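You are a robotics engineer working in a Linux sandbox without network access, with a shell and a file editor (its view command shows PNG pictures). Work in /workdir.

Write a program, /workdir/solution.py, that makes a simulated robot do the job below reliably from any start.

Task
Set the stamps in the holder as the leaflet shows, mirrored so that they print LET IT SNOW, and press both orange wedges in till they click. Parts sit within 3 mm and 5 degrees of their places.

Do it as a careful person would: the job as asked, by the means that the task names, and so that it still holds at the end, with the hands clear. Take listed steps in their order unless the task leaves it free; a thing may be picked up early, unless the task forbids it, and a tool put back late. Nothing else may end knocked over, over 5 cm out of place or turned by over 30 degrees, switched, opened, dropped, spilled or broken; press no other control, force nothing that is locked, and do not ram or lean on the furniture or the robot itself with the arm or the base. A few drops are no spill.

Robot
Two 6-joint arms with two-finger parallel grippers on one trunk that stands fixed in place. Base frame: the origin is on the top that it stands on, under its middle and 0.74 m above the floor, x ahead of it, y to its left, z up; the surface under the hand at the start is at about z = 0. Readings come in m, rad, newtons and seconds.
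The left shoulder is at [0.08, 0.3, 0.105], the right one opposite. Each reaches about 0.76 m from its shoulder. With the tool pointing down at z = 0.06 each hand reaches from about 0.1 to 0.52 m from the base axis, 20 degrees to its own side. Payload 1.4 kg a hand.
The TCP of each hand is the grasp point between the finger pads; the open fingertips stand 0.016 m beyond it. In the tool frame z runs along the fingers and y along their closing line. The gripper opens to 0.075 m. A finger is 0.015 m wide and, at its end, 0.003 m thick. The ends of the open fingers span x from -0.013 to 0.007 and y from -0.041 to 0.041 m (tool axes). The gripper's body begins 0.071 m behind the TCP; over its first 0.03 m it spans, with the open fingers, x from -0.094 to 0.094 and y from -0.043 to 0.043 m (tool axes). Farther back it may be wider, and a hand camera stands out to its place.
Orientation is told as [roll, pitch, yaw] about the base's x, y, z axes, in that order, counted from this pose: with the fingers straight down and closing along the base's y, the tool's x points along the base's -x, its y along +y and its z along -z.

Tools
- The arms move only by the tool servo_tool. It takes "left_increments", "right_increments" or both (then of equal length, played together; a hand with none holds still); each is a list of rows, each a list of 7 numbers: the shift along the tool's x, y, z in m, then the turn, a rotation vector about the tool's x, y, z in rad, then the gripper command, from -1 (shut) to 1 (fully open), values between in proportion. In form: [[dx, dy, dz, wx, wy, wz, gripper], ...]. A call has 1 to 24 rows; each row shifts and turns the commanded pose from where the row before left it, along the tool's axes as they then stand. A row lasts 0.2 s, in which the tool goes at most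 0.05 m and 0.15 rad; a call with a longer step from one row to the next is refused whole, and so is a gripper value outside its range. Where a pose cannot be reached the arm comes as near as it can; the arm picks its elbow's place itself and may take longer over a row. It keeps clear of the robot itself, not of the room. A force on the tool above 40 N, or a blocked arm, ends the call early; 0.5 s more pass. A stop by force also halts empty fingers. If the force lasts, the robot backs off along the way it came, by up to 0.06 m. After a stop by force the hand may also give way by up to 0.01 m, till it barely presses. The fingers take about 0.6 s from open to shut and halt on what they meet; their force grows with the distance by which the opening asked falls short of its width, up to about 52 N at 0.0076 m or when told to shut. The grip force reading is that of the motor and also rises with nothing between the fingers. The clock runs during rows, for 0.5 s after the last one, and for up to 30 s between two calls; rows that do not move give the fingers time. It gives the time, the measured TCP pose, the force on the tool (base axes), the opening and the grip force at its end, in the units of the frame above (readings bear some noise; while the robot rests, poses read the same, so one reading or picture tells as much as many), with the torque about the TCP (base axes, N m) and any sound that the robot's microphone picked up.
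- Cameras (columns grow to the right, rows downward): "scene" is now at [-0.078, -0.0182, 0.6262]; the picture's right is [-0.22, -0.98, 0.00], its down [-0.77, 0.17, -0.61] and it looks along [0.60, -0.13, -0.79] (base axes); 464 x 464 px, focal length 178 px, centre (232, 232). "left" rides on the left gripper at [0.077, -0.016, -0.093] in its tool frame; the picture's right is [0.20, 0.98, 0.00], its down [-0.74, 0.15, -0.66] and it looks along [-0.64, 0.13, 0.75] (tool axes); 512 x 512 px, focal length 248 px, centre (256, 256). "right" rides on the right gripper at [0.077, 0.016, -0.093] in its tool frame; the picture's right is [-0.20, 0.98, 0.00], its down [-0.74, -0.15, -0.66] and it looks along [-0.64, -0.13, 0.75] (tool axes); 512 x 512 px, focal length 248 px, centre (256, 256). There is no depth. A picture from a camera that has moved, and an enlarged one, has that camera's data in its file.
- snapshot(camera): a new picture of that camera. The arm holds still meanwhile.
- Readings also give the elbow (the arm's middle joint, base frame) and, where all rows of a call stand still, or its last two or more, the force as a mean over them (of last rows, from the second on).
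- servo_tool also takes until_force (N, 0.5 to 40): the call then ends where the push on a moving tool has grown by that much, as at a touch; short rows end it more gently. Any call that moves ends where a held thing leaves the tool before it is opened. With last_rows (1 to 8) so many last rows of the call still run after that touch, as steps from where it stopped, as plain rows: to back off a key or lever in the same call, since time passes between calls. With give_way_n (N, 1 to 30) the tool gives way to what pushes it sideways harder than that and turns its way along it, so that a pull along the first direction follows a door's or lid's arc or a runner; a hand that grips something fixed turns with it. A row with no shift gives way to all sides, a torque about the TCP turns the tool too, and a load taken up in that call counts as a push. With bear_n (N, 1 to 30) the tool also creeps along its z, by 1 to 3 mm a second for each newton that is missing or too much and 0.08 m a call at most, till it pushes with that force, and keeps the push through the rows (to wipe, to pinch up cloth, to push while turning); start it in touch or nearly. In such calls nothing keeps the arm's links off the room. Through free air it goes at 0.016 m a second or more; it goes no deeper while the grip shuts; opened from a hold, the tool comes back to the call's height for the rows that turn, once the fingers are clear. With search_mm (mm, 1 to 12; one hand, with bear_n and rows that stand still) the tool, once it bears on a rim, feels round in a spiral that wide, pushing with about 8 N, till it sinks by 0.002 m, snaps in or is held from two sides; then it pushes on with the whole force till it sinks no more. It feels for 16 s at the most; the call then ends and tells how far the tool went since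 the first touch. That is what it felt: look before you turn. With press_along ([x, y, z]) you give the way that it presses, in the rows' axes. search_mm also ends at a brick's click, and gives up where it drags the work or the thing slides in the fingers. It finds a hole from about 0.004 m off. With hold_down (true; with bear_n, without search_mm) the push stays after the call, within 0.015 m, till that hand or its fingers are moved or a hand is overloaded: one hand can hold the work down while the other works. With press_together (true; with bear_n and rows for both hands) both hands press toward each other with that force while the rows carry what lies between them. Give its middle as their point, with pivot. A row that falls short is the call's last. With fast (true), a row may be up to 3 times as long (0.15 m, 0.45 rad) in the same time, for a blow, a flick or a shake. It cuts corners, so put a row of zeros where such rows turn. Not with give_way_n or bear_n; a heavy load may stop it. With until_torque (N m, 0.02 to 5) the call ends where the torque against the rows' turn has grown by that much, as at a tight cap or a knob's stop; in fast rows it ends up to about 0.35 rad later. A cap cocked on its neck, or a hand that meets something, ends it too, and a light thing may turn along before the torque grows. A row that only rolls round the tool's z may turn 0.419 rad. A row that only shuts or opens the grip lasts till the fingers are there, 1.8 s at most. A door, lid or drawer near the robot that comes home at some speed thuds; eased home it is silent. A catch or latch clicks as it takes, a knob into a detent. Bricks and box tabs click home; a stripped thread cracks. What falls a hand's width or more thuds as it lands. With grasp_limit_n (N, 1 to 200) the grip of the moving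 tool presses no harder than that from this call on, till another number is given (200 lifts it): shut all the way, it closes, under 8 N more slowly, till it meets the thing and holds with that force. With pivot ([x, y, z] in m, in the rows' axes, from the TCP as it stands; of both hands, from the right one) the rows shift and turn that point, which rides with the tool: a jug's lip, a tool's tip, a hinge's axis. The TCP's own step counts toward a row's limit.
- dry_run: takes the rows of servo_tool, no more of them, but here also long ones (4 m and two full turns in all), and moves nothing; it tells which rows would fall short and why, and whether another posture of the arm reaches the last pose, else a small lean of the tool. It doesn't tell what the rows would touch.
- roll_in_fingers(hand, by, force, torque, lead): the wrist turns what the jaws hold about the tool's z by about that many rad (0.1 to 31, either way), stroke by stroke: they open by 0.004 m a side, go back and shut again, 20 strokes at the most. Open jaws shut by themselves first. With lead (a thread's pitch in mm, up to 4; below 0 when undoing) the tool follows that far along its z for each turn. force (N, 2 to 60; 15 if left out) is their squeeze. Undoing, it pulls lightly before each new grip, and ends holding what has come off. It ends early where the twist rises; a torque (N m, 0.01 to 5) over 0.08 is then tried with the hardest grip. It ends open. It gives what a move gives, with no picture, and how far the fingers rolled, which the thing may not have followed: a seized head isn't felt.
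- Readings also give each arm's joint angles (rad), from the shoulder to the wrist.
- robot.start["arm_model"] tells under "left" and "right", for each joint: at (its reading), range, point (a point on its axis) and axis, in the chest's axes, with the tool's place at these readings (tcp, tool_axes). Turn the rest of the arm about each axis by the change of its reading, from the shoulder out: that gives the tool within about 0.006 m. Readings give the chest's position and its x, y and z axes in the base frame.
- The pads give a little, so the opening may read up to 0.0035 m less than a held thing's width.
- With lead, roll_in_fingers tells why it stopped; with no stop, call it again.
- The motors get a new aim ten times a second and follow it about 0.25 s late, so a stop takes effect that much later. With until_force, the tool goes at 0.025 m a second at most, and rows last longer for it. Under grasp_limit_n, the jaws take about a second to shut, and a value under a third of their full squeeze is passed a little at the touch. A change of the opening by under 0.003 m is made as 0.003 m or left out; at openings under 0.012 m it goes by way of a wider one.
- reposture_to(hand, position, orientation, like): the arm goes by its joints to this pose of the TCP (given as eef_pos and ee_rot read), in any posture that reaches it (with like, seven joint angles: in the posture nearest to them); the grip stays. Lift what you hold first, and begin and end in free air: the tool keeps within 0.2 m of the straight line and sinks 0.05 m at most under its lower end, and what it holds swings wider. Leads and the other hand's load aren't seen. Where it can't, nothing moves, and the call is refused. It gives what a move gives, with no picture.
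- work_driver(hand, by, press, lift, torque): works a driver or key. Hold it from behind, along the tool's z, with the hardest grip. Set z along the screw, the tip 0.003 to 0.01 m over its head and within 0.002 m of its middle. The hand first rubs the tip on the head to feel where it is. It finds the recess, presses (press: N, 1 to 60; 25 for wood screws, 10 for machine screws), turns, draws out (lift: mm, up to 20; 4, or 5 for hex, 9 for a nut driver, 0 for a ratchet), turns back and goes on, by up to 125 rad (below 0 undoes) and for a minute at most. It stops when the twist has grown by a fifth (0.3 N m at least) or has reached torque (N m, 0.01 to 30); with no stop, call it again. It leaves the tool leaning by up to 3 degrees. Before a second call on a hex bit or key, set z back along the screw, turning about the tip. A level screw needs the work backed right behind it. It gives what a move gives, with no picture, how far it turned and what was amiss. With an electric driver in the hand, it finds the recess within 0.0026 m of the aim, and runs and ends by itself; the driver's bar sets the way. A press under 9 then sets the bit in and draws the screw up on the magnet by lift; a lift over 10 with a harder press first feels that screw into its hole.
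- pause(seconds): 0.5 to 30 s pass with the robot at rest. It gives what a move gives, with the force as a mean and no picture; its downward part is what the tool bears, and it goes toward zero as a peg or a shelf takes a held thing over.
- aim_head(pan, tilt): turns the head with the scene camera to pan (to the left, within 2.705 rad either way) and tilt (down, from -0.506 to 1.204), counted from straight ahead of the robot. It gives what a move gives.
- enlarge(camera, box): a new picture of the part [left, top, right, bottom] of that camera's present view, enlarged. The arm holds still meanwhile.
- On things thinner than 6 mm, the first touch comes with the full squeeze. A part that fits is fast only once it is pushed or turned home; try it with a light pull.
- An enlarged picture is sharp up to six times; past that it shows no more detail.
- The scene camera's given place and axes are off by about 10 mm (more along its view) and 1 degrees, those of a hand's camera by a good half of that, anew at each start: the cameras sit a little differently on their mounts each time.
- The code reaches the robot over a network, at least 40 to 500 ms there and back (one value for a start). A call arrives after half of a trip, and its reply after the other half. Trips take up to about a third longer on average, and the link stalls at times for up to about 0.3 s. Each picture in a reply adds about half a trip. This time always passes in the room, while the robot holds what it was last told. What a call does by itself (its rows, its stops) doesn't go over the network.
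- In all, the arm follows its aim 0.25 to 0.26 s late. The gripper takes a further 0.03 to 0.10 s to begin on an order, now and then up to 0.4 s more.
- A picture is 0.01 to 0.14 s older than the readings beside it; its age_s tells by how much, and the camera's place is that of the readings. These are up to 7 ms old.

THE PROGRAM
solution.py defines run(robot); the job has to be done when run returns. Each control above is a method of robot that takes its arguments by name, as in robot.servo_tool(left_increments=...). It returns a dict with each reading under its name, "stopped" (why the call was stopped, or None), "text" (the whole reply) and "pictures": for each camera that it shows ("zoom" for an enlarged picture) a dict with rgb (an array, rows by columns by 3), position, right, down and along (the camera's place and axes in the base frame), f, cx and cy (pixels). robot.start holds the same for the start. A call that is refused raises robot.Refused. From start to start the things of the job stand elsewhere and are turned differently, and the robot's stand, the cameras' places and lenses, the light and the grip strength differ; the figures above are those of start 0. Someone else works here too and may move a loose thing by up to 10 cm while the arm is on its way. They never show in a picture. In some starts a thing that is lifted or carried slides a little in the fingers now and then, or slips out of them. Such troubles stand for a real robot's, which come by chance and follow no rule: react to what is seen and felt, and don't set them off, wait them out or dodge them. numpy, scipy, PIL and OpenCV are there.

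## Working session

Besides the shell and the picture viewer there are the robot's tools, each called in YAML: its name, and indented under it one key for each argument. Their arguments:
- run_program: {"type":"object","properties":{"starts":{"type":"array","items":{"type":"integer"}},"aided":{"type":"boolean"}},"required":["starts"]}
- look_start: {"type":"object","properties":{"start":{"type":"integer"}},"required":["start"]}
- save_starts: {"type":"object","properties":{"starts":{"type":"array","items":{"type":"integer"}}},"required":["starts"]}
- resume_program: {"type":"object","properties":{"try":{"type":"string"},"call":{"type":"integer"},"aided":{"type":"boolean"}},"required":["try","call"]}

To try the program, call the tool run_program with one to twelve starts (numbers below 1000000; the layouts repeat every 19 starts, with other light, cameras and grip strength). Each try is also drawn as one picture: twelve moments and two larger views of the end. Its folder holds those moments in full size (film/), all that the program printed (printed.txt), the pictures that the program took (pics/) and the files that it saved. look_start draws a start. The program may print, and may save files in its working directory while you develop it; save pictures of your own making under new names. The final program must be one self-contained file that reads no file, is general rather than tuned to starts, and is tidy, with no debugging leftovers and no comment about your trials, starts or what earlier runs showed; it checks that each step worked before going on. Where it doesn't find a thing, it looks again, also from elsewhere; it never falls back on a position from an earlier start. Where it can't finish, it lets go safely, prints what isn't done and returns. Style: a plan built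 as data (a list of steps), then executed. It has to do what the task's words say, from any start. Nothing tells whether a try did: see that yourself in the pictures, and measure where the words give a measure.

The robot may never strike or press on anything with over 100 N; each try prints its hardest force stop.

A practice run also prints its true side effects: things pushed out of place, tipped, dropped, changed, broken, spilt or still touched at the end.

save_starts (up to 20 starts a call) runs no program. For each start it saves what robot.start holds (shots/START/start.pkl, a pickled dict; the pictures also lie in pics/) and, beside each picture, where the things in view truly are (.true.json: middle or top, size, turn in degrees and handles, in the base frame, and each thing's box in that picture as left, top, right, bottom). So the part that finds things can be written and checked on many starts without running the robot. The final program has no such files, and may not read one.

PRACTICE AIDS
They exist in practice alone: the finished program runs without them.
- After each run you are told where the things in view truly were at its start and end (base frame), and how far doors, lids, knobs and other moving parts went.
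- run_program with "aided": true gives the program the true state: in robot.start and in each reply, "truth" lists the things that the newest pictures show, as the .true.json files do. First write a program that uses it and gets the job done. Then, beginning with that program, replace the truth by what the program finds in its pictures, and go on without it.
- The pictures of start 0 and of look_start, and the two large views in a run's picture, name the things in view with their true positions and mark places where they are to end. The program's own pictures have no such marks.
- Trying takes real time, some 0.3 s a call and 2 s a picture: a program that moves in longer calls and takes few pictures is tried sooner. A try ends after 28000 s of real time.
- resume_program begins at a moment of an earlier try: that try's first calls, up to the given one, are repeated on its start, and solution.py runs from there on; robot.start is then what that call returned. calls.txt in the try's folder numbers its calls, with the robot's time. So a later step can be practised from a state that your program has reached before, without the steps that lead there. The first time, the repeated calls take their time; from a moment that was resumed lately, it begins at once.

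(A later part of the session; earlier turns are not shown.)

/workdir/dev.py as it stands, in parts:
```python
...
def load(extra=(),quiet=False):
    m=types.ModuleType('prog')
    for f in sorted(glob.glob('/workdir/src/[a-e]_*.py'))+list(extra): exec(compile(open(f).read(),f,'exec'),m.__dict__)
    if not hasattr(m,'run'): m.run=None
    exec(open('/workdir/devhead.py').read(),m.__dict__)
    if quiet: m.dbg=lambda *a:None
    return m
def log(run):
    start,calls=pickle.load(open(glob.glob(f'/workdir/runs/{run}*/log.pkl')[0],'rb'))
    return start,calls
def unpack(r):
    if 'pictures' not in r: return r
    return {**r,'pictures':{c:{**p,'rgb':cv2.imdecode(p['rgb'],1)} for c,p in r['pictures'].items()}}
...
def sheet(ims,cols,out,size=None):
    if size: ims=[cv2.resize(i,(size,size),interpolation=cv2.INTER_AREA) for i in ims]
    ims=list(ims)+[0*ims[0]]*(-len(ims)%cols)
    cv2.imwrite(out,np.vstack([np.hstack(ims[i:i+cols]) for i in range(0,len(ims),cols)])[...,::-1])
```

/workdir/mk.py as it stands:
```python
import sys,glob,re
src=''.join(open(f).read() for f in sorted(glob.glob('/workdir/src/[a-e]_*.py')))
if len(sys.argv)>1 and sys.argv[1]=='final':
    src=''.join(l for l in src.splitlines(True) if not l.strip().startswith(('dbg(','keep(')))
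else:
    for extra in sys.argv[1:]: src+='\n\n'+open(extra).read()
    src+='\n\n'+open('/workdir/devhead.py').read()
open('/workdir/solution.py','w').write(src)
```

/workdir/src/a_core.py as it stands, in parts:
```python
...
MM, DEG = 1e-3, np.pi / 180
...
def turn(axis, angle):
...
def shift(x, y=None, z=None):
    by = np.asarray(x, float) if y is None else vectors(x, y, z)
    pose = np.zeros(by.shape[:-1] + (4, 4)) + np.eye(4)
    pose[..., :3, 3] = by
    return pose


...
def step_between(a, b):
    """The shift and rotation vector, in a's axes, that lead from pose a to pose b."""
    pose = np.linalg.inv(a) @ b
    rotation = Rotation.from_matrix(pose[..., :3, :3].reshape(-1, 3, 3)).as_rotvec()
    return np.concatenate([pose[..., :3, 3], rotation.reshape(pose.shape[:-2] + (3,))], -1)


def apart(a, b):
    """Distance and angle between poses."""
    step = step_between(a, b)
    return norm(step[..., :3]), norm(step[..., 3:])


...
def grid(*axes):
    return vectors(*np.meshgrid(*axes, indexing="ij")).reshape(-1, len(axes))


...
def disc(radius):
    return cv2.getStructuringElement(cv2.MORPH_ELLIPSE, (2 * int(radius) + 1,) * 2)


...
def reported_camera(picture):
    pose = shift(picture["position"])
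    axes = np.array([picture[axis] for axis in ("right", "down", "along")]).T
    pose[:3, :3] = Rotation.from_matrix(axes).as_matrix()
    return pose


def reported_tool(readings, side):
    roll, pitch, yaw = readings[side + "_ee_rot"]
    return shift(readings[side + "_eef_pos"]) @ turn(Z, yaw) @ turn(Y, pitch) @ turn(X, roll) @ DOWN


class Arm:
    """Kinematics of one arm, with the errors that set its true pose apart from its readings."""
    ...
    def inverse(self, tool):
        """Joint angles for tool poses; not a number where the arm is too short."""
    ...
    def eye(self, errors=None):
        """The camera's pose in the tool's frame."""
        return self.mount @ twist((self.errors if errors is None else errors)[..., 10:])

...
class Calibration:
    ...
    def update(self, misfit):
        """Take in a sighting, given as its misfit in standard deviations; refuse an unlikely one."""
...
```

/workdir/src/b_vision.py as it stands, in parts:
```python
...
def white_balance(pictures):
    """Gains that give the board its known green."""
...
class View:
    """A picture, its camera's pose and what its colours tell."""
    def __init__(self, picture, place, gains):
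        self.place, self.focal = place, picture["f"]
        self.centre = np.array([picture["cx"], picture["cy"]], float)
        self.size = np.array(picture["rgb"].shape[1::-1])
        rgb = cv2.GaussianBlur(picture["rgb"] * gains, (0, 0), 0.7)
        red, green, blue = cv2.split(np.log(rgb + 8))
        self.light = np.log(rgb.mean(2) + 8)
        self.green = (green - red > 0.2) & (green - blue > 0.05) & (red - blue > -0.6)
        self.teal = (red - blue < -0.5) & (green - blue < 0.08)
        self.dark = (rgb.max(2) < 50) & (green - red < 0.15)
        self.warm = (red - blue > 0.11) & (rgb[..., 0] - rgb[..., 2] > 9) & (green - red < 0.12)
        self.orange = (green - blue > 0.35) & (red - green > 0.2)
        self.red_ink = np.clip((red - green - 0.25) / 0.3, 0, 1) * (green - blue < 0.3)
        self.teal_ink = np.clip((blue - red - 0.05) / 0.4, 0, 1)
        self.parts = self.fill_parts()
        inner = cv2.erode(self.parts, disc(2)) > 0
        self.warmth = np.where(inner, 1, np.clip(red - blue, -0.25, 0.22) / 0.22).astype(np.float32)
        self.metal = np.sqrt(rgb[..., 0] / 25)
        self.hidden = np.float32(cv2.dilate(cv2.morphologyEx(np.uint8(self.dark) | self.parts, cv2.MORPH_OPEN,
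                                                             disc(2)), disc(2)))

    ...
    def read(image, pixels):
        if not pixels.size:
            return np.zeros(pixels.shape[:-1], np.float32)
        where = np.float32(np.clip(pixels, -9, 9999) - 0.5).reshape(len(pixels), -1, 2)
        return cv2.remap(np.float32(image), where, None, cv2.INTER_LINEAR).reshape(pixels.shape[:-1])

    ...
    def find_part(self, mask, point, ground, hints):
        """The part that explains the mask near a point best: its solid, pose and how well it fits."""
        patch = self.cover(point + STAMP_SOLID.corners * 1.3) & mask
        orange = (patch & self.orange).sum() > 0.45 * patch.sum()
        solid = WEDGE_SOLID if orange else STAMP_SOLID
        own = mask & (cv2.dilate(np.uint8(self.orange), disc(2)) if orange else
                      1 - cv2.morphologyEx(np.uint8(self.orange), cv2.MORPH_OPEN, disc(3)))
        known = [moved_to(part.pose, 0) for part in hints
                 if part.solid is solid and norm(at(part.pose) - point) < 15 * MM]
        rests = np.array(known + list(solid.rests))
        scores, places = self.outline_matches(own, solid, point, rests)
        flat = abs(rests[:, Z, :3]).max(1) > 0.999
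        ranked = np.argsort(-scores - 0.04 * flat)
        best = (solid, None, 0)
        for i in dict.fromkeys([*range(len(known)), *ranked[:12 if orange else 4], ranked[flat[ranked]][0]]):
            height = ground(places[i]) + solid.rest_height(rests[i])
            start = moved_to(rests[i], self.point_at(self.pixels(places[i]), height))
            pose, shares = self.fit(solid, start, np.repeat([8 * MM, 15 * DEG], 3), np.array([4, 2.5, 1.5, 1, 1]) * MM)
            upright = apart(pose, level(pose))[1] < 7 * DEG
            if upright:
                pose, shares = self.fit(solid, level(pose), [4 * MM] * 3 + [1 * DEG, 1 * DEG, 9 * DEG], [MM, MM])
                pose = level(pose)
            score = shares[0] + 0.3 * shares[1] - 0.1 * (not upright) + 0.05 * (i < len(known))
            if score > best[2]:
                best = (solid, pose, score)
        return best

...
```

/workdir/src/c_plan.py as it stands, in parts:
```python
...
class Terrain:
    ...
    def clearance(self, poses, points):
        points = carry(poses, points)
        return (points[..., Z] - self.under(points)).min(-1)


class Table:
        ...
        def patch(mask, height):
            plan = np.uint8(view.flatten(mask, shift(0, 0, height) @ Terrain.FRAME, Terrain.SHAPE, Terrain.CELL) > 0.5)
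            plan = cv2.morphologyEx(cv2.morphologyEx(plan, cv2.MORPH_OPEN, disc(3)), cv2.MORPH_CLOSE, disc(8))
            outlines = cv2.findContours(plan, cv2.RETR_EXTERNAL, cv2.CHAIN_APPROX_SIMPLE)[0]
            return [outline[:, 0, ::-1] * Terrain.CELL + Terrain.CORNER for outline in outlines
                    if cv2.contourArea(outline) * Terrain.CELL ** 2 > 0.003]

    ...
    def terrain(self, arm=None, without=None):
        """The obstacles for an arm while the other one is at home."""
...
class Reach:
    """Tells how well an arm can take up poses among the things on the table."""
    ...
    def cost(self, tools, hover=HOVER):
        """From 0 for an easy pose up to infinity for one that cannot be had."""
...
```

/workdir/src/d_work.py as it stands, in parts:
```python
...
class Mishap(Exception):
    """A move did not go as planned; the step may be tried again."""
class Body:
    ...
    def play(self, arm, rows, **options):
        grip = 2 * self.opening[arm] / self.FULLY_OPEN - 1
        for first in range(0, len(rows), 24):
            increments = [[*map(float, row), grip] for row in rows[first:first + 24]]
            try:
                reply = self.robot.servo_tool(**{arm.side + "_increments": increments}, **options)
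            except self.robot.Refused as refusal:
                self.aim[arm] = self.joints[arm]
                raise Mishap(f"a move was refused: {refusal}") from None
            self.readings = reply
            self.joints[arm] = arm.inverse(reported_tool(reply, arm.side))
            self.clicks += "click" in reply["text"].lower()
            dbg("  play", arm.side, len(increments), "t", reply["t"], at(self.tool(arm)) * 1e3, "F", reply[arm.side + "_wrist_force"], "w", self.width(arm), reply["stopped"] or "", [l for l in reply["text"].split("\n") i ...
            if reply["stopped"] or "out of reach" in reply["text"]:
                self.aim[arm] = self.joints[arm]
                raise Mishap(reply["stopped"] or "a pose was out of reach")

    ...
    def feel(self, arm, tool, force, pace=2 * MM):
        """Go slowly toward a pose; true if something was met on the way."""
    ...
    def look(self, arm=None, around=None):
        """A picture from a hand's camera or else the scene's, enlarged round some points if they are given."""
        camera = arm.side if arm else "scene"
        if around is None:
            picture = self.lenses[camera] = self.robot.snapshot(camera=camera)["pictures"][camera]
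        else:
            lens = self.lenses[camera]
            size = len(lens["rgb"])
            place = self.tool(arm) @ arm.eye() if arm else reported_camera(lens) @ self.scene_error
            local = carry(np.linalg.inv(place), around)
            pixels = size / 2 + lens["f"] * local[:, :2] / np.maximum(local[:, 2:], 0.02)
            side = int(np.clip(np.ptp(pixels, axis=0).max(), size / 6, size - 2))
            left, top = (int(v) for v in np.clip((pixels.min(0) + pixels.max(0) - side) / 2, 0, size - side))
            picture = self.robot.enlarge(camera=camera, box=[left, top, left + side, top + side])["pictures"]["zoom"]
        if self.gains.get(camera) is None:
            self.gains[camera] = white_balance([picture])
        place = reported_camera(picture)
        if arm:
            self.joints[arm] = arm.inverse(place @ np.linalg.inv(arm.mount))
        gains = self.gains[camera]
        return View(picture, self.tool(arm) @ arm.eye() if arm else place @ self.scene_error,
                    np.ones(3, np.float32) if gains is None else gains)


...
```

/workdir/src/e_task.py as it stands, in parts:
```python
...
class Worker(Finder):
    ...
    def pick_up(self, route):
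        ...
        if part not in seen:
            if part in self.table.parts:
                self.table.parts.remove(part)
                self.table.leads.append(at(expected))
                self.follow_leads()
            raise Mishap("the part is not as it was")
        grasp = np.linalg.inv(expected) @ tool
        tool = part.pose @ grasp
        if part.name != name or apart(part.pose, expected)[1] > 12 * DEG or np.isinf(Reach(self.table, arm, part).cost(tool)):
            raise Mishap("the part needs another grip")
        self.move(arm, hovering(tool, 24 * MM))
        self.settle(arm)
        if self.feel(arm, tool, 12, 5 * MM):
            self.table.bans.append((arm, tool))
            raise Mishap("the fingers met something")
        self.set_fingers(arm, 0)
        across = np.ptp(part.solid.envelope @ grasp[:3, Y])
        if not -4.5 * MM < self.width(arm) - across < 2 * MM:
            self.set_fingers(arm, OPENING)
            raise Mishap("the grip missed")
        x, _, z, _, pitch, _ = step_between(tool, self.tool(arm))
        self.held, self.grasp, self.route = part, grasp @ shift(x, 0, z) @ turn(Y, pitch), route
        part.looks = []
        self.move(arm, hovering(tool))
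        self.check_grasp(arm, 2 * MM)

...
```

run_program:
  starts: [8]

```text
start 8: the program ran to its end; ended at 512 s after 314 calls; force stops 0; side effects: none; picture: runs/010_start8/film.png
truly, at the start (base frame, m): letter l stamp middle [0.278, -0.018, 0.021], turned -90.0 degrees; letter e stamp middle [0.153, -0.35, 0.021], turned 114.0 degrees; letter t stamp middle [0.273, -0.326, 0.021], turned 153.0 degrees; snowflake peg stamp middle [0.214, 0.005, 0.021], turned 179.0 degrees; letter i stamp middle [0.155, -0.417, 0.021], turned -81.0 degrees; letter t stamp middle [0.297, 0.027, 0.021], turned -84.0 degrees; snowflake peg stamp middle [0.208, 0.081, 0.021], turned -163.0 degrees; letter s stamp middle [0.311, 0.122, 0.021], turned 30.0 degrees; letter n stamp middle [0.34, -0.463, 0.021], turned 67.0 degrees; letter o stamp middle [0.143, 0.102, 0.021], turned -147.0 degrees; letter w stamp middle [0.337, -0.294, 0.021], turned 165.0 degrees; snowflake peg stamp middle [0.223, -0.413, 0.021], turned 73.0 degrees; locking wedge middle [0.365, -0.174, 0.017], turned 136.0 degrees; locking wedge middle [0.388, -0.305, 0.017], turned -28.0 degrees; snowflake t-shirt middle [0.233, 0.329, 0.032], its own corners (two of the hem, then the upper outer ends) [[0.154, 0.325, 0.001], [0.226, 0.333, 0.001], [0.282, 0.231, 0.001], [0.178, 0.406, 0.001]], the middle of its top edge [0.317, 0.306, 0.005], 20% lying open; stamp holder middle [0.255, -0.17, 0.018], turned -90.0 degrees
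truly, at the end (base frame, m): letter l stamp middle [0.278, -0.24, 0.03], turned -90.0 degrees; letter e stamp middle [0.278, -0.216, 0.03], turned -90.0 degrees; letter t stamp middle [0.278, -0.192, 0.03], turned -90.0 degrees; snowflake peg stamp middle [0.278, -0.168, 0.03], turned 91.0 degrees; letter i stamp middle [0.278, -0.144, 0.03], turned 91.0 degrees; letter t stamp middle [0.278, -0.12, 0.03], turned -89.0 degrees; snowflake peg stamp middle [0.208, 0.081, 0.021], turned -163.0 degrees; letter s stamp middle [0.311, 0.122, 0.021], turned 30.0 degrees; letter n stamp middle [0.34, -0.463, 0.021], turned 67.0 degrees; letter o stamp middle [0.143, 0.102, 0.021], turned -147.0 degrees; letter w stamp middle [0.337, -0.294, 0.021], turned 165.0 degrees; snowflake peg stamp middle [0.223, -0.413, 0.021], turned 73.0 degrees; locking wedge middle [0.219, -0.027, 0.017], turned -72.0 degrees; locking wedge middle [0.388, -0.305, 0.017], turned -28.0 degrees; stamp holder middle [0.255, -0.17, 0.018], turned -90.0 degrees; green project board middle [0.295, -0.17, 0.004], turned -90.0 degrees
Stopped: wedge could not be set. Not done: set wedge in row 1; press the wedge of row 1 home; set * in row 2; set S in row 2; set N in row 2; set O in row 2; set W in row 2; set * in row 2; set wedge in row 2; press the wedge of row 2 home; withdraw the hands
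```

```bash
cd /workdir; sed -n '/== set L/,$p' runs/010_start8/notes.txt | grep -v '  off \|  play\|part?\|moved\|  is ' | cut -c1-200
```

```text
[67] ===== set L in row 1
[67] PICK L right 0.000 [285.39 -14.18  39.38] tilt -0.000
[74]   grasp [0.64 0.61] [-4.44  0.74 17.73] [-3.89 -0.   16.19] [ 1.68 -0.01  0.05]
[76]   holder 0.911 [ 0.76  0.34 -1.36 -0.32  0.26  0.13]
[77]   grasp [0.71 0.51] [-5.31  0.68 19.  ] [-4.44  0.74 17.73] [ 0.6  -0.02  0.03]
[79]   holder 0.936 [ 0.89  0.44 -1.93 -0.02  0.05  0.09]
[79]   aim [ 1.39  0.84 14.59 -0.41  0.37  0.24]
[81]   holder 0.957 [ 1.24 -0.37 -1.79 -0.01  0.09 -0.12]
[81]   aim [ 1.37 -0.4  12.01 -0.19  0.03  0.12]
[83]   holder 0.948 [ 1.3  -0.37 -1.74 -0.02  0.11 -0.1 ]
[83]   aim [ 1.44 -0.41 12.07 -0.18 -0.02  0.1 ]
[85]   holder 0.956 [ 0.67  0.36 -1.64 -0.04  0.12  0.04]
[85]   aim [ 1.86 -0.25 12.53 -0.12 -0.05  0.09]
[87]   IN False [-0.91  0.15  4.35 -0.1  -0.05  0.24]
[88]   packed [-0.27 -6.24  2.91  0.46 -0.2  -0.25]
[89]   floor [-0.19 -5.75 -0.15  0.69 -0.31 -0.35]
[92]   holder 0.906 [ 0.92 -0.79 -1.31 -0.37  0.23 -0.09]
[93] ===== set E in row 1
[93] PICK E right 0.032 [ 159.27 -347.57   39.02] tilt 5.000
[100]   grasp [0.66 0.66] [-4.86  0.72 18.5 ] [-2.96 -0.   17.02] [ 0.69 -0.02  0.07]
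[102]   holder 0.924 [ 0.77  0.32 -1.4  -0.29  0.31  0.21]
[103]   grasp [0.71 0.59] [-5.32  0.73 19.4 ] [-4.86  0.72 18.5 ] [ 0.16 -0.02  0.06]
[105]   holder 0.909 [ 1.27 -0.06 -1.9  -0.29  0.32  0.02]
[105]   aim [ 1.03  1.64 14.45  0.44  0.3   0.03]
[107]   holder 0.929 [ 1.31  0.25 -1.86 -0.12  0.32  0.  ]
[107]   aim [ 1.32  0.54 13.21 -0.08  0.14  0.07]
[109]   holder 0.927 [ 1.22  0.18 -1.81 -0.13  0.28  0.01]
[109]   aim [ 1.3   0.48 13.12 -0.09  0.19  0.06]
[111]   holder 0.968 [ 1.32  0.19 -1.06  0.2  -0.04 -0.15]
[111]   aim [ 1.04  0.36 11.91 -0.44  0.57  0.19]
[113]   IN True [ 0.15  0.01  9.36 -0.52  0.14  0.33]
[115]   holder 0.924 [ 1.2  -0.1  -1.58 -0.22  0.49 -0.1 ]
[115]   aim [ 3.19 -0.17 13.8   0.48 -0.74 -0.31]
[117]   holder 0.946 [ 0.42  0.73 -1.68 -0.14  0.33  0.09]
[117]   aim [ 3.16 -0.36 12.62  0.19 -0.05 -0.4 ]
[119]   holder 0.958 [ 0.59  0.73 -1.62 -0.08  0.29  0.14]
[119]   aim [ 2.26 -0.65 12.81  0.09  0.07 -0.12]
[121]   holder 0.945 [ 0.21  0.96 -1.55 -0.14  0.33  0.22]
[121]   aim [ 2.03 -0.43 13.25  0.16  0.   -0.06]
[123]   IN False [-0.84 -0.15  3.12 -0.12  0.1   0.02]
[124]   packed [-0.69 -7.29  2.8   0.1  -0.04 -0.35]
[125]   floor [-0.71 -6.62  0.32  0.21 -0.2  -0.33]
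[128]   holder 0.909 [ 0.19  0.29 -1.38 -0.39  0.32  0.09]
[129] ===== set T in row 1
[129] PICK T right 0.032 [ 280.16 -323.53   37.25] tilt 5.000
[136]   grasp [0.71 0.48] [-4.33  0.62 17.68] [-2.41  0.   16.16] [-0.32 -0.01  0.06]
[138]   holder 0.932 [ 0.8   1.21 -1.42 -0.27  0.34  0.3 ]
[139]   grasp [0.73 0.62] [-4.47  0.68 18.14] [-4.33  0.62 17.68] [ 0.81 -0.02  0.05]
[141]   holder 0.957 [ 0.9   1.13 -1.81 -0.25  0.32  0.19]
[141]   aim [ 1.83  0.9  14.97  0.15  0.2   0.06]
[143]   holder 0.966 [ 0.87  0.86 -1.77 -0.23  0.31  0.12]
[143]   aim [ 1.35  0.49 13.38  0.12  0.25  0.1 ]
[145]   holder 0.956 [ 0.63  1.75 -2.03 -0.22  0.34  0.28]
[145]   aim [ 1.83 -0.35 12.62 -0.31  0.14 -0.01]
[147]   holder 0.965 [ 0.66  1.73 -2.01 -0.23  0.33  0.27]
[147]   aim [ 1.79 -0.35 12.58 -0.32  0.16 -0.  ]
[149]   IN False [-1.16 -0.89  2.29 -0.23  0.1  -0.03]
[150]   packed [-0.48 -6.97  1.6  -0.17  0.07 -0.19]
[151]   floor [-0.44 -6.82  0.63 -0.06 -0.05 -0.06]
[154]   holder 0.892 [ 1.12  0.19 -1.14 -0.26  0.47 -0.1 ]
[155] ===== set * in row 1
[155] PICK * right 0.032 [223.45  10.14  39.09] tilt 5.000
[162]   grasp [0.76 0.55] [-4.02  0.51 17.72] [-2.45 -0.   15.48] [0.52 0.   0.  ]
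[164]   holder 0.788 [ 0.83  0.85 -1.36 -0.26  0.45  0.1 ]
[165]   grasp [0.8  0.58] [-4.21  0.57 18.2 ] [-4.02  0.51 17.72] [ 0.59 -0.01  0.01]
[167]   holder 0.721 [ 0.82  0.39 -1.21  0.07  0.1   0.08]
[167]   aim [ 1.06  0.97 14.64 -0.33  0.39  0.19]
[169]   holder 0.718 [ 1.28  0.22 -1.31  0.05  0.1  -0.07]
[169]   aim [ 0.47  0.11 12.76 -0.05  0.14  0.14]
[170]   IN False [-0.92 -0.88  2.82 -0.04  0.07 -0.02]
[171]   packed [-0.69 -5.88  1.24  0.42  0.05 -0.29]
[172]   floor [-0.53 -5.72 -0.13  0.59 -0.06 -0.39]
[175]   holder 0.798 [ 0.54  0.91 -1.05 -0.25  0.44  0.19]
[176] ===== set I in row 1
[176] PICK I right 0.032 [ 161.9  -415.09   38.67] tilt 5.000
[184]   grasp [0.7  0.72] [-5.89  0.75 18.36] [-3.78 -0.   16.59] [-0.86  0.03  0.06]
[187]   holder 0.695 [ 1.29  0.55 -0.84  0.11  0.2   0.07]
[188]   grasp [0.74 0.64] [-6.2   0.76 18.9 ] [-5.89  0.75 18.36] [-0.44  0.02  0.06]
[190]   holder 0.660 [ 1.48  0.9  -1.44  0.09  0.24  0.09]
[190]   aim [ 0.72 -1.28 15.21 -0.15 -0.07 -0.06]
[192]   holder 0.655 [ 0.88  1.32 -1.5   0.11  0.25  0.14]
[192]   aim [ 1.29 -0.64 12.79 -0.2  -0.04 -0.04]
[194]   holder 0.659 [ 1.08  1.06 -1.23  0.11  0.26  0.05]
[194]   aim [ 1.   -0.27 12.31 -0.25  0.05  0.07]
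[196]   holder 0.647 [ 1.26  0.74 -1.24  0.1   0.26  0.02]
[196]   aim [ 1.81  0.51 12.56 -0.17 -0.02  0.07]
[198]   IN False [-0.88  0.21  3.44 -0.32  0.15  0.14]
[199]   packed [-0.22 -6.04  2.14 -0.03  0.01 -0.13]
[200]   floor [-0.51 -5.69  0.66  0.08  0.01 -0.12]
[203]   holder 0.713 [ 1.17 -0.37 -0.5   0.2   0.18 -0.1 ]
[204] ===== set T in row 1
[204] PICK T right 0.116 [304.41  28.91  38.78] tilt -0.000
[211]   grasp [0.8  0.55] [-4.71  0.67 19.62] [-3.74 -0.   18.  ] [ 1.54 -0.01  0.04]
[213]   holder 0.582 [ 1.62  1.36 -0.99  0.15  0.05  0.03]
[214]   grasp [0.73 0.57] [-5.16  0.67 20.21] [-4.71  0.67 19.62] [ 0.4  -0.01  0.05]
[216]   holder 0.587 [ 1.87  1.4  -1.4   0.17  0.25 -0.05]
[216]   aim [ 0.98 -1.62 15.83  0.16  0.2   0.01]
[218]   holder 0.587 [ 1.68  1.73 -1.41  0.18  0.24  0.  ]
[218]   aim [ 1.55 -0.99 13.48  0.14  0.21  0.01]
[220]   holder 0.584 [ 1.14  2.36 -1.48  0.16  0.26  0.21]
[220]   aim [ 1.8  -1.61 12.82 -0.25  0.06 -0.09]
[222]   holder 0.581 [ 1.03  2.37 -1.33  0.2   0.28  0.17]
[222]   aim [ 1.27 -0.05 11.77 -0.38  0.13  0.03]
[224]   IN False [-0.54  1.16  2.75 -0.27  0.09  0.06]
[225]   packed [ 0.26 -7.    2.31 -0.27  0.06 -0.22]
[226]   floor [ 0.21 -6.73  0.74 -0.1  -0.06 -0.21]
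[229]   holder 0.617 [ 1.53  1.   -0.71  0.2   0.19 -0.06]
[230] ===== set wedge in row 1
[230] PICK wedge right 4.534 [ 375.72 -173.03   32.47] tilt -0.000
[237]   grasp [0.79 0.77] [-6.12  0.61 18.63] [-3.88  0.   16.77] [-0.33  0.02 -0.01]
[237] PUT 4.534 [ 0.23 -0.02  0.01] -0.000
[239]   grasp [0.79 0.76] [-6.29  0.62 18.79] [-6.12  0.61 18.63] [0.22 0.03 0.  ]
[241]   landed [-0.13 -0.41  2.02  0.12 -0.01 -0.34]
[243] PICK wedge right 3.601 [221.81 -17.93  29.97] tilt 35.000
[248] MISHAP the part is not as it was
[248] PICK wedge left 3.283 [213.78 -13.98  28.59] tilt -45.000
[255] MISHAP the fingers met something
[256] PICK wedge right 3.502 [218.67 -20.98  31.39] tilt 35.000
[263] MISHAP the part is not as it was
[264] PICK wedge right 3.311 [219.92 -16.77  34.07] tilt 35.000
[268] MISHAP the part is not as it was
[269] PICK wedge right 3.307 [220.24 -16.97  34.12] tilt 35.000
[273] MISHAP the part is not as it was
[274] PICK wedge right 3.324 [219.88 -16.89  33.89] tilt 35.000
[278] MISHAP the part is not as it was
[279] PICK wedge right 3.314 [219.52 -16.73  34.03] tilt 35.000
[283] MISHAP the part is not as it was
[284] PICK wedge right 3.325 [219.01 -16.41  33.87] tilt 35.000
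[288] MISHAP the part is not as it was
[289] PICK wedge right 3.312 [219.66 -16.71  34.05] tilt 35.000
[293] MISHAP the part is not as it was
[294] PICK wedge right 3.310 [219.99 -16.94  34.08] tilt 35.000
[298] MISHAP the part is not as it was
[299] PICK wedge right 3.324 [220.07 -17.14  33.88] tilt 35.000
[303] MISHAP the part is not as it was
[304] PICK wedge right 3.310 [219.88 -17.19  34.08] tilt 35.000
[308] MISHAP the part is not as it was
[309] PICK wedge right 3.321 [219.49 -16.84  33.93] tilt 35.000
[313] MISHAP the part is not as it was
[314] cpu 42.053
```

```bash
cd /workdir; cat > t6.py <<'E'
from dev import *
m=load();globals().update({k:v for k,v in m.__dict__.items() if k[0]!='_'})
st,calls=log(sys.argv[1])
arms={h:Arm(h,st) for h in('left','right')}
last=None
for i,(n,k,r) in enumerate(calls[:int(sys.argv[2])]):
    if n=='servo_tool': last=r
    elif k.get('camera') in arms:
        h=k['camera'];p=list(r['pictures'].values())[0]
        a=reported_tool(last,h);b=reported_camera(p)@np.linalg.inv(arms[h].mount)
        print(i+1,n,h,step_between(a,b)/np.repeat([MM,DEG],3),np.round(last[h+'_ee_rot'],2),p.get('age_s'))
E
python3 t6.py 010 125
```

```text
7 snapshot right [ 0.03 -0.37  0.24 -0.05  0.1  -0.01] [ 0.   -0.35  0.52] 0.035
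9 snapshot right [-0.11 -1.    0.41 -0.14  0.11 -0.01] [ 0.   -0.52  1.82] 0.049
11 snapshot right [ 0.47 -1.32 -0.3  -0.14  0.04 -0.03] [ 0.35  0.35 -3.14] 0.043
14 snapshot right [ 1.16 -0.72  0.47  0.06  0.07  0.02] [ 0.36  0.35 -1.3 ] 0.045
16 snapshot right [ 0.57 -0.42  0.29 -0.04  0.05 -0.06] [ 0.36 -0.34 -0.78] 0.025
18 snapshot right [ 0.2  -0.81  0.27  0.02  0.11  0.06] [ 0.35  0.18 -0.  ] 0.038
22 snapshot left [-1.05  0.58  0.42 -0.06 -0.01 -0.05] [ 0.   -0.35 -1.31] 0.015
24 snapshot left [-1.15  1.51  0.32 -0.18 -0.03 -0.02] [ 0.35  0.35 -3.14] 0.028
27 snapshot left [ 0.16  1.16  0.5  -0.07  0.11  0.  ] [-0.36  0.35  0.78] 0.018
30 snapshot left [-0.7   1.65  0.32 -0.17 -0.01  0.04] [ 0.35 -0.34 -2.88] 0.041
32 snapshot left [-0.47  0.56  0.6  -0.07  0.06 -0.08] [-0.35 -0.53 -0.79] 0.039
34 snapshot left [ 0.04  0.74  0.32 -0.11  0.07 -0.06] [-0.35 -0.52 -0.01] 0.021
43 enlarge right [ 0.73 -1.38 -0.57 -0.07 -0.01  0.01] [-0.03 -0.2  -2.08] 0.048
45 enlarge right [ 1.13 -0.9  -0.14  0.03 -0.02  0.01] [-0.04 -0.18 -1.82] 0.048
47 enlarge right [ 1.11 -0.93 -0.17  0.04 -0.01  0.02] [-0.03 -0.19 -1.82] 0.046
49 enlarge right [ 0.73 -0.78 -0.11 -0.01 -0.05 -0.02] [-0.03 -0.19 -1.57] 0.043
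51 enlarge right [ 0.95 -0.95 -0.43  0.04 -0.02  0.01] [-0.03 -0.19 -1.55] 0.039
53 enlarge right [ 1.22 -0.57 -0.26 -0.05 -0.03 -0.03] [-0.02 -0.2  -1.56] 0.04
55 enlarge right [ 0.96 -0.55 -0.06 -0.01 -0.02  0.05] [-0.02 -0.2  -1.29] 0.033
57 enlarge right [ 0.71 -0.39 -0.09 -0.01 -0.02 -0.02] [-0.01 -0.21 -1.03] 0.026
59 enlarge right [ 0.75 -0.13  0.03 -0.07 -0.03 -0.1 ] [-0.03 -0.21 -0.78] 0.026
61 enlarge right [ 0.83 -0.41  0.06  0.02 -0.01 -0.08] [-0.01 -0.21 -1.03] 0.033
63 enlarge right [ 0.44 -0.39  0.04 -0.01 -0.01 -0.08] [-0.01 -0.21 -0.77] 0.017
65 enlarge right [ 0.41 -0.54  0.04 -0.03  0.04 -0.05] [-0.03 -0.2  -0.26] 0.029
67 enlarge right [ 0.23  0.04 -0.15 -0.04  0.07  0.01] [-0.04 -0.35  0.28] 0.039
69 enlarge right [-0.07 -1.09  0.21 -0.11  0.09  0.  ] [-0.01  0.04  1.59] 0.042
74 enlarge right [-0.32 -1.23 -0.11 -0.14  0.05 -0.04] [-0.01  0.05  1.59] 0.029
76 snapshot right [-0.45 -1.25  0.02 -0.1   0.05 -0.03] [0.01 0.07 1.59] 0.032
77 enlarge right [-0.45 -1.25  0.02 -0.1   0.05 -0.03] [0.01 0.07 1.59] 0.044
79 snapshot right [-0.29 -1.05  0.34 -0.08  0.13 -0.02] [0.01 0.09 1.6 ] 0.033
81 snapshot right [-0.4  -1.08  0.08 -0.05  0.19 -0.07] [0.01 0.08 1.59] 0.045
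83 snapshot right [-0.39 -1.01 -0.03 -0.03  0.07 -0.06] [0.01 0.09 1.59] 0.05
85 snapshot right [-0.21 -1.1   0.02 -0.12  0.14  0.03] [0.01 0.08 1.59] 0.028
92 snapshot right [-0.29 -1.03 -0.12 -0.11  0.14 -0.04] [0.01 0.07 1.58] 0.02
93 enlarge right [-0.38 -1.03 -0.23 -0.1   0.14 -0.04] [0.01 0.07 1.58] 0.018
95 enlarge right [ 0.58 -0.65 -0.11  0.03  0.03 -0.07] [-0.04  0.09 -1.13] 0.032
100 enlarge right [ 1.25 -0.55 -0.06  0.05 -0.01 -0.01] [-0.04  0.1  -1.13] 0.038
102 snapshot right [-0.14 -1.21 -0.15 -0.09  0.01 -0.06] [0.01 0.14 1.58] 0.018
103 enlarge right [-0.14 -1.21 -0.15 -0.08  0.01 -0.06] [0.01 0.14 1.58] 0.04
105 snapshot right [-0.14 -1.2   0.02 -0.08  0.11 -0.05] [0.01 0.14 1.59] 0.048
107 snapshot right [-0.35 -1.26 -0.37 -0.15  0.06 -0.  ] [0.01 0.15 1.59] 0.026
109 snapshot right [-0.22 -1.24 -0.44 -0.16  0.07 -0.  ] [0.01 0.15 1.59] 0.048
111 snapshot right [-0.38 -1.3  -0.33 -0.1   0.09  0.03] [0.01 0.15 1.59] 0.026
115 snapshot right [-0.15 -1.29 -0.04 -0.1   0.11 -0.04] [-0.    0.14  1.58] 0.039
117 snapshot right [-0.68 -1.14 -0.05 -0.13  0.15  0.02] [0.01 0.15 1.58] 0.017
119 snapshot right [-0.21 -1.21  0.09 -0.1   0.07 -0.04] [0.01 0.15 1.59] 0.042
121 snapshot right [-0.27 -1.19  0.05 -0.09  0.11  0.04] [0.01 0.15 1.59] 0.041
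```

```bash
cd /workdir; sed -n '/== set wedge/,$p' runs/010_start8/notes.txt | sed -n 22,75p | cut -c1-200; cat > t7.py <<'E'
from dev import *
st,calls=log(sys.argv[1]);ims=[]
for n in eval(sys.argv[2]):
    r=unpack(calls[n-1][2])
    if 'pictures' not in r or not r['pictures']: continue
    rgb=np.clip(255*(list(r['pictures'].values())[0]['rgb']/255.)**0.75,0,255).astype(np.uint8).copy()
    cv2.putText(rgb,str(n),(5,25),0,0.8,(255,255,0),2);ims.append(rgb)
sheet(ims,int(sys.argv[3]) if len(sys.argv)>3 else 3,'pics/calls.png',int(sys.argv[4]) if len(sys.argv)>4 else 400)
E
python3 t7.py 010 "[232,237,239]+list(range(244,262))" 4 330
```

```text
[241]   landed [-0.13 -0.41  2.02  0.12 -0.01 -0.34]
[242]   play right 1 t 354.600 [222.1  -18.64  34.24] F [0.2, -0.7, -0.8] w 0.034  
[243]   play right 4 t 356.100 [221.44 -18.92  63.79] F [-0.9, -0.8, -0.7] w 0.034  
[243]   off [ 0.43 -0.62  2.45  0.   -0.   -0.11]
[243] PICK wedge right 3.601 [221.81 -17.93  29.97] tilt 35.000
[244]   play right 24 t 362.300 [223.65 -29.46  76.22] F [-0.4, -3.1, -1.2] w 0.034  
[245]   play right 3 t 363.500 [223.09 -18.17  69.66] F [0.1, -3.0, -0.3] w 0.034  
[246]  part? stamp 0.712 [224.7  -21.01  16.78]
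[247]   play right 14 t 367.500 [216.49 -43.35 115.91] F [1.6, 0.7, -0.2] w 0.034  
[248]  part? wedge 1.200 [225.47 -20.59  19.4 ]
[248]   moved new
[248]   is wedge [0. 0. 0.] up [-0.  1.  0.] yaw -209.481
[248] MISHAP the part is not as it was
[248] PICK wedge left 3.283 [213.78 -13.98  28.59] tilt -45.000
[249]   play right 24 t 374.200 [  45.06 -607.52  224.42] F [-0.1, 2.6, -2.2] w 0.034  
[250]   play right 8 t 376.400 [-111.27 -549.09  244.92] F [-0.2, 0.0, 0.7] w 0.034  
[251]   play left 24 t 381.900 [348.9  106.96  97.95] F [0.5, 0.1, 1.9] w 0.034  
[252]   play left 6 t 383.800 [210.35 -13.58  66.88] F [0.4, -0.7, 1.5] w 0.034  
[253]  part? wedge 1.274 [224.54 -24.26  16.56]
[253]   moved [ 3.65 -2.84 -0.99 -0.    0.33  0.  ]
[253]   is wedge [0. 0. 0.] up [-0.  1.  0.] yaw -209.148
[253]  part? stamp 0.164 [ 553.52 -107.79   12.76]
[254]   play left 3 t 385.700 [211.07 -18.78  47.75] F [-0.7, 0.1, 1.3] w 0.034  
[254]   off [ 2.12 -1.78  0.72  0.07  0.47  0.12]
[255]   play left 6 t 387.700 [212.88 -18.81  25.63] F [-0.7, 0.1, 2.8] w 0.034 stopped in row 6 (left hand): the force on the tool changed by as much as was asked; the commanded pose now lies on the 
[255] MISHAP the fingers met something
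[256]   play left 4 t 389.100 [212.46 -18.6   53.82] F [0.2, -0.3, -2.5] w 0.034  
[256]   off [ 1.61 -0.04  0.96 -0.03  0.    0.08]
[256] PICK wedge right 3.502 [218.67 -20.98  31.39] tilt 35.000
[257]   play left 24 t 395.500 [129.23 623.22 189.23] F [-1.1, -1.7, -1.9] w 0.034  
[258]   play left 10 t 398.100 [-121.85  539.37  237.55] F [0.3, -0.7, -1.3] w 0.034  
[259]   play right 24 t 403.600 [ 376.85 -334.94  123.17] F [-0.8, -0.5, 0.7] w 0.034  
[260]   play right 15 t 407.300 [217.54 -21.37  73.09] F [0.4, 0.2, 0.9] w 0.034  
[261]  part? stamp 0.698 [225.49 -21.49  17.1 ]
[262]   play right 14 t 411.300 [220.12 -18.52  73.95] F [0.7, 1.7, -0.2] w 0.034  
[263]  part? wedge 1.120 [225.77 -20.09  19.24]
[263]   moved new
[263]   is wedge [0. 0. 0.] up [-0.  1. -0.] yaw -209.566
[263] MISHAP the part is not as it was
[264]   play right 4 t 413.200 [221.52 -16.26 101.42] F [-0.1, -0.3, -1.3] w 0.034  
[264]   off [-1.26 -0.25  2.91  0.11 -0.13  0.02]
[264] PICK wedge right 3.311 [219.92 -16.77  34.07] tilt 35.000
[265]   play right 13 t 417.300 [217.98 -13.12  72.65] F [0.3, -1.5, 0.1] w 0.034  
[266]  part? stamp 0.242 [223.01 -21.37  20.4 ]
[267]   play right 14 t 421.200 [219.88 -15.86  78.18] F [-0.2, -0.3, -1.6] w 0.034  
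[268]  part? wedge 1.117 [226.08 -20.3   19.29]
[268]   moved new
[268]   is wedge [0. 0. 0.] up [0. 1. 0.] yaw -209.685
[268] MISHAP the part is not as it was
[269]   play right 4 t 423.200 [221.59 -13.72 108.11] F [-0.9, -1.7, -1.3] w 0.034  
[269]   off [-1.81 -0.39 -0.05  0.12 -0.06 -0.08]
[269] PICK wedge right 3.307 [220.24 -16.97  34.12] tilt 35.000
[270]   play right 13 t 427.200 [219.82 -14.49  73.79] F [0.3, -0.9, 0.7] w 0.034  
[271]  part? stamp 0.385 [221.44 -19.27  18.5 ]
```

View /workdir/pics/calls.png

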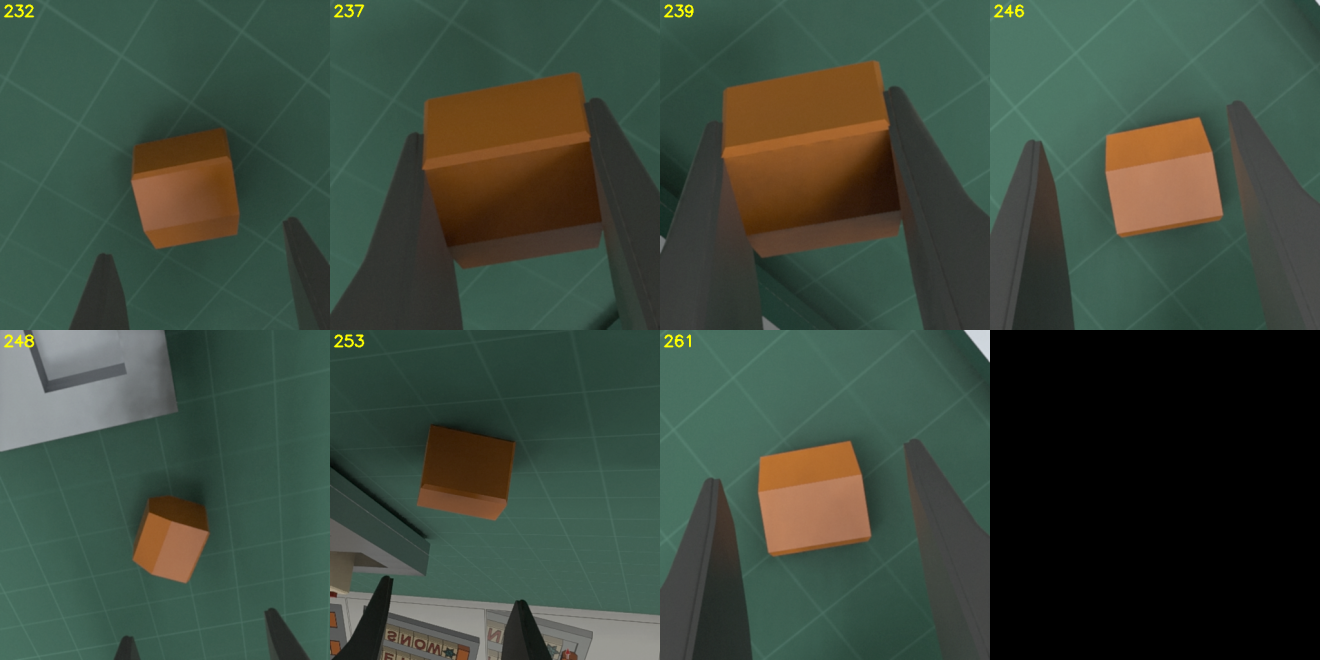

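```bash
cd /workdir; cat > t8.py <<'E'
from dev import *
m=load();globals().update({k:v for k,v in m.__dict__.items() if k[0]!='_'})
import matplotlib; matplotlib.use('Agg'); import matplotlib.pyplot as plt
st,calls=log('010')
fig,ax=plt.subplots(2,3,figsize=(13,8))
g={}
for a,ns in zip(ax.ravel(),([246,261,266],[232,237,248,253],[69,74,95,100],[43,45,47,49,51],[53,55,57,59,61,63,65],[131,136,157,162,179,184])):
  for n in ns:
    r=unpack(calls[n-1][2]); 
    if not r.get('pictures'): continue
    p=r['pictures']['zoom'];gains=white_balance([p]);rgb=cv2.GaussianBlur(p['rgb']*gains,(0,0),.7)
    v=View(p,np.eye(4),gains);L=np.log(rgb+8)[cv2.erode(np.uint8(v.warm),disc(2))>0][::15]
    a.scatter(L[:,0]-L[:,1],L[:,1]-L[:,2],s=1,c=np.clip((np.exp(L)-8)/255,0,1))
  a.set_xlim(-.1,1.4);a.set_ylim(-.2,1.5);a.grid();a.set_title(str(ns))
plt.tight_layout();plt.savefig('pics/col.png',dpi=80)
E
python3 t8.py
```

```text
Traceback (most recent call last):
  File "/workdir/t8.py", line 3, in <module>
    import matplotlib; matplotlib.use('Agg'); import matplotlib.pyplot as plt
    ^^^^^^^^^^^^^^^^^
ModuleNotFoundError: No module named 'matplotlib'
```

View /workdir/pics/col.png

```text
The path /workdir/pics/col.png does not exist. Please provide a valid path.
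```

```bash
cd /workdir; cat > t8.py <<'E'
from dev import *
m=load();globals().update({k:v for k,v in m.__dict__.items() if k[0]!='_'})
st,calls=log('010');ims=[]
for ns in ([246,261,266],[232,237,248,253],[69,74,95,100],[43,45,47,49,51],[53,55,57,59,61,63,65],[131,136,157,162,179,184]):
  im=np.full((400,400,3),255,np.uint8)
  P=lambda a,b:(int((a+.1)*260),int(400-(b+.2)*260))
  for t in np.arange(0,1.4,.2): cv2.line(im,P(t,-1),P(t,2),(200,200,200));cv2.line(im,P(-1,t),P(2,t),(200,200,200))
  for n in ns:
    r=unpack(calls[n-1][2]); 
    if not r.get('pictures'): continue
    p=r['pictures']['zoom'];gains=white_balance([p]);rgb=cv2.GaussianBlur(p['rgb']*gains,(0,0),.7)
    v=View(p,np.eye(4),gains);L=np.log(rgb+8)[cv2.erode(np.uint8(v.warm),disc(2))>0][::15]
    for l in L: cv2.circle(im,P(l[0]-l[1],l[1]-l[2]),1,[float(c) for c in np.exp(l)-8],-1)
  ims.append(im)
sheet(ims,3,'pics/col.png')
E
python3 t8.py
```

```text
(no output)
```

View /workdir/pics/col.png

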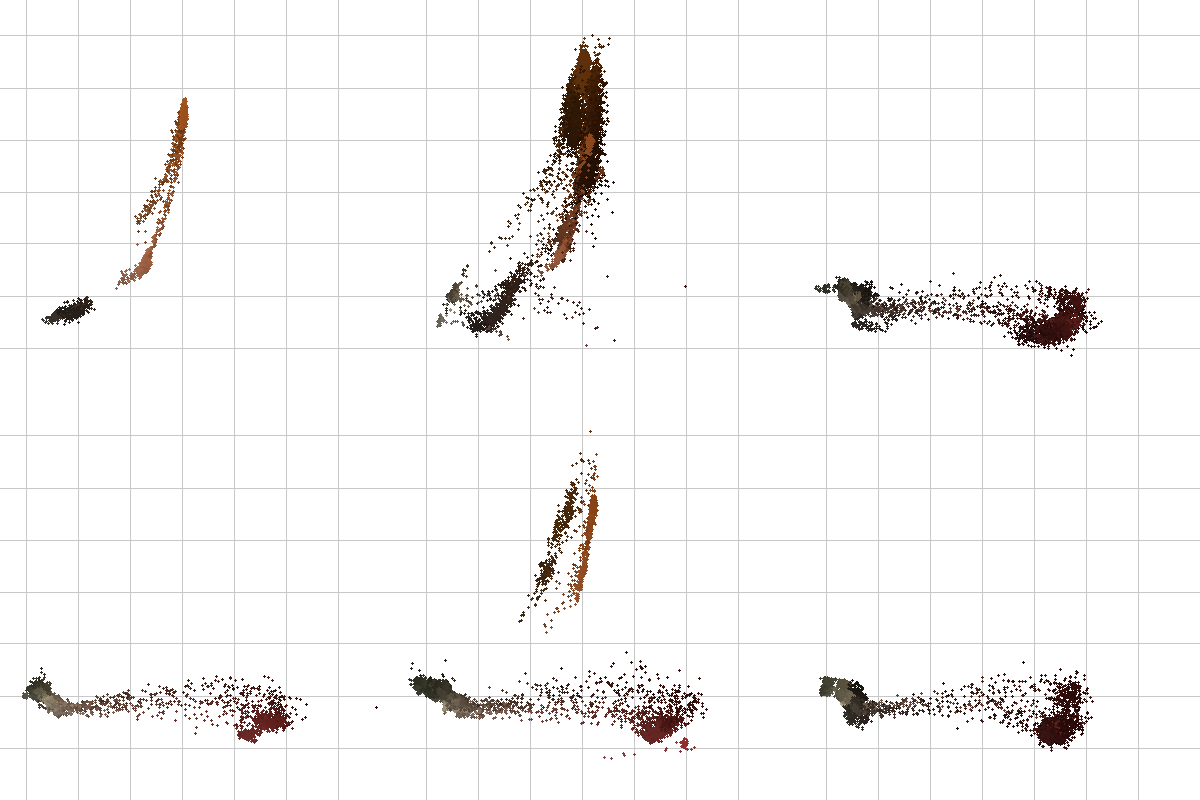

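```bash
cd /workdir; python3 - <<'E'
p='src/b_vision.py';s=open(p).read()
s=s.replace('''        self.orange = (green - blue > 0.35) & (red - green > 0.2)
''','''        self.orange = (green - blue > 0.26) & (red - green > 0.27)
        self.wood = self.warm & (red - green < 0.22)
''')
s=s.replace("orange = (patch & self.orange).sum() > 0.45 * patch.sum()","orange = (patch & self.orange).sum() > (patch & self.wood).sum()")
open(p,'w').write(s)
p='src/d_work.py';s=open(p).read()
s=s.replace('''        place = reported_camera(picture)
        if arm:
            self.joints[arm] = arm.inverse(place @ np.linalg.inv(arm.mount))
        gains = self.gains[camera]
        return View(picture, self.tool(arm) @ arm.eye() if arm else place @ self.scene_error,
''','''        gains = self.gains[camera]
        return View(picture, self.tool(arm) @ arm.eye() if arm else reported_camera(picture) @ self.scene_error,
''')
open(p,'w').write(s)
p='src/e_task.py';s=open(p).read()
s=s.replace('''        if self.feel(arm, tool, 12, 5 * MM):
''','''        if self.feel(arm, tool, 10, 4 * MM) and apart(self.tool(arm), tool)[0] > 5 * MM:
''')
s=s.replace('''        if part.name != name or apart(part.pose, expected)[1] > 12 * DEG or np.isinf(Reach(self.table, arm, part).cost(tool)):
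            raise Mishap("the part needs another grip")
''','''        reach = Reach(self.table, arm, part)
        tool = shift(0, 0, np.clip(4 * MM - reach.terrain.clearance(tool, reach.tips), 0, 3 * MM)) @ tool
        if part.name != name or apart(part.pose, expected)[1] > 12 * DEG or np.isinf(reach.cost(tool)):
            raise Mishap("the part needs another grip")
''')
s=s.replace("self.held, self.grasp, self.route = part, grasp @ shift(x, 0, z) @ turn(Y, pitch), route","self.held, self.grasp, self.route = part, np.linalg.inv(part.pose) @ tool @ shift(x, 0, z) @ turn(Y, pitch), route")
open(p,'w').write(s)
E
cat > x_row.py <<'E'
_mp=make_plan
def make_plan(): return _mp()[:13]
E
python3 mk.py x_row.py; python3 t1.py | tail -30
```

```text
[ 0.72 -4.45 -0.34  7.79 -0.43 -8.  ] [ -7.36  -3.52   3.74  -0.65   7.78 -15.36] [ 77.48 -16.56 -92.99] [ 0.    0.    0.   -0.23  0.    0.  ] [ 0.01  0.   -0.   -0.    0.06 -0.  ] [-0.11  0.54  0.24]
[ 0.45  0.49  0.16 -0.18  1.55 -0.99] [ 1.33 -0.44  1.54  0.45 -0.19  0.33] [ 77.29  16.38 -93.4 ] [ 0.    0.    0.   -0.23  0.    0.  ] [ 0.01 -0.   -0.    0.    0.06  0.  ] [-0.11 -0.54  0.24]
wedge 1.13 [ 355.02 -309.87   21.55] tilt 90 yaw -242 locking wedge -62.0 [0. 0. 0. 0. 0.] 0.25s
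wedge 1.09 [ 354.29 -317.11   21.05] tilt 90 yaw -243 locking wedge -62.0 [0. 0. 0. 0. 0.] 0.22s
wedge 1.10 [ 352.34 -306.05   21.89] tilt 90 yaw -242 locking wedge -62.0 [0. 0. 0. 0. 0.] 0.23s
wedge 1.19 [ 343.26 -307.8    21.72] tilt 90 yaw -243 locking wedge -62.0 [0. 0. 0. 0. 0.] 0.24s
N 1.10 [ 367.42 -388.37   26.7 ] tilt 0 yaw -13 letter n stamp 168.0 [0.98 0.98 0.69 0.69 0.62] 0.18s
N 1.08 [ 365.13 -398.55   25.31] tilt 0 yaw -13 letter n stamp 168.0 [0.96 0.96 0.66 0.66 0.62] 0.17s
N 1.07 [ 359.89 -385.5    26.3 ] tilt nan yaw -13 letter n stamp 168.0 [0.96 0.96 0.67 0.67 0.62] 0.17s
L 1.11 [379.83 171.35  23.51] tilt 0 yaw -203 letter l stamp 159.0 [0.99 0.76 0.58 0.58 0.58] 0.18s
L 1.08 [370.48 171.99  21.61] tilt nan yaw -204 letter l stamp 159.0 [0.98 0.75 0.58 0.58 0.58] 0.16s
* 1.16 [306.05 117.8   24.33] tilt 0 yaw 15 snowflake peg stamp 18.0 [0.89 0.89 0.67 0.67 0.06] 0.18s
* 1.13 [296.74 120.9   21.36] tilt nan yaw -165 snowflake peg stamp 18.0 [0.83 0.83 0.61 0.61 0.  ] 0.16s
T 1.06 [391.95  69.37  24.71] tilt 0 yaw -199 letter t stamp 164.0 [0.97 0.78 0.78 0.65 0.59] 0.17s
S 1.17 [309.3   61.43  25.44] tilt 0 yaw -238 letter s stamp 125.0 [0.97 0.92 0.77 0.75 0.69] 0.18s
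S 1.09 [300.33  65.81  22.41] tilt 0 yaw -238 letter s stamp 125.0 [0.96 0.92 0.77 0.76 0.68] 0.15s
O 1.13 [200.95 131.01  26.23] tilt 0 yaw -187 letter o stamp 176.0 [0.96 0.96 0.91 0.91 0.69] 0.18s
O 1.10 [192.49 136.11  22.76] tilt 0 yaw -187 letter o stamp 176.0 [0.96 0.96 0.89 0.89 0.7 ] 0.15s
W 1.11 [431.66 -18.7   28.65] tilt 0 yaw -52 letter w stamp -51.0 [0.93 0.68 0.64 0.64 0.62] 0.18s
I 1.18 [ 263.54 -344.01   27.31] tilt nan yaw 36 letter i stamp 37.0 [0.99 0.99 0.79 0.79 0.41] 0.20s
I 1.12 [ 256.79 -341.22   28.24] tilt 0 yaw -144 letter i stamp 37.0 [0.99 0.99 0.79 0.79 0.41] 0.16s
* 1.12 [ 177.45 -292.06   28.15] tilt 0 yaw -14 snowflake peg stamp 167.0 [0.82 0.82 0.6  0.6  0.  ] 0.15s
wedge 1.15 [ 354.35 -309.68   22.06] tilt 90 yaw -243 locking wedge -62.0 [0. 0. 0. 0. 0.] 0.25s
wedge 1.14 [ 346.55 -305.6    23.2 ] tilt 90 yaw -243 locking wedge -62.0 [0. 0. 0. 0. 0.] 0.27s/workdir/t1.py:22: RuntimeWarning: invalid value encountered in arccos
  print(P.name,'%.2f'%sc,at(pose)*1e3,'tilt %.0f'%(np.arccos(P.pose[2,2])/DEG),'yaw %.0f'%(np.arctan2(P.pose[1,0],P.pose[0,0])/DEG-90),th['name'],th['yaw'],srt[:5],'%.2fs'%(time.time()-t))
```

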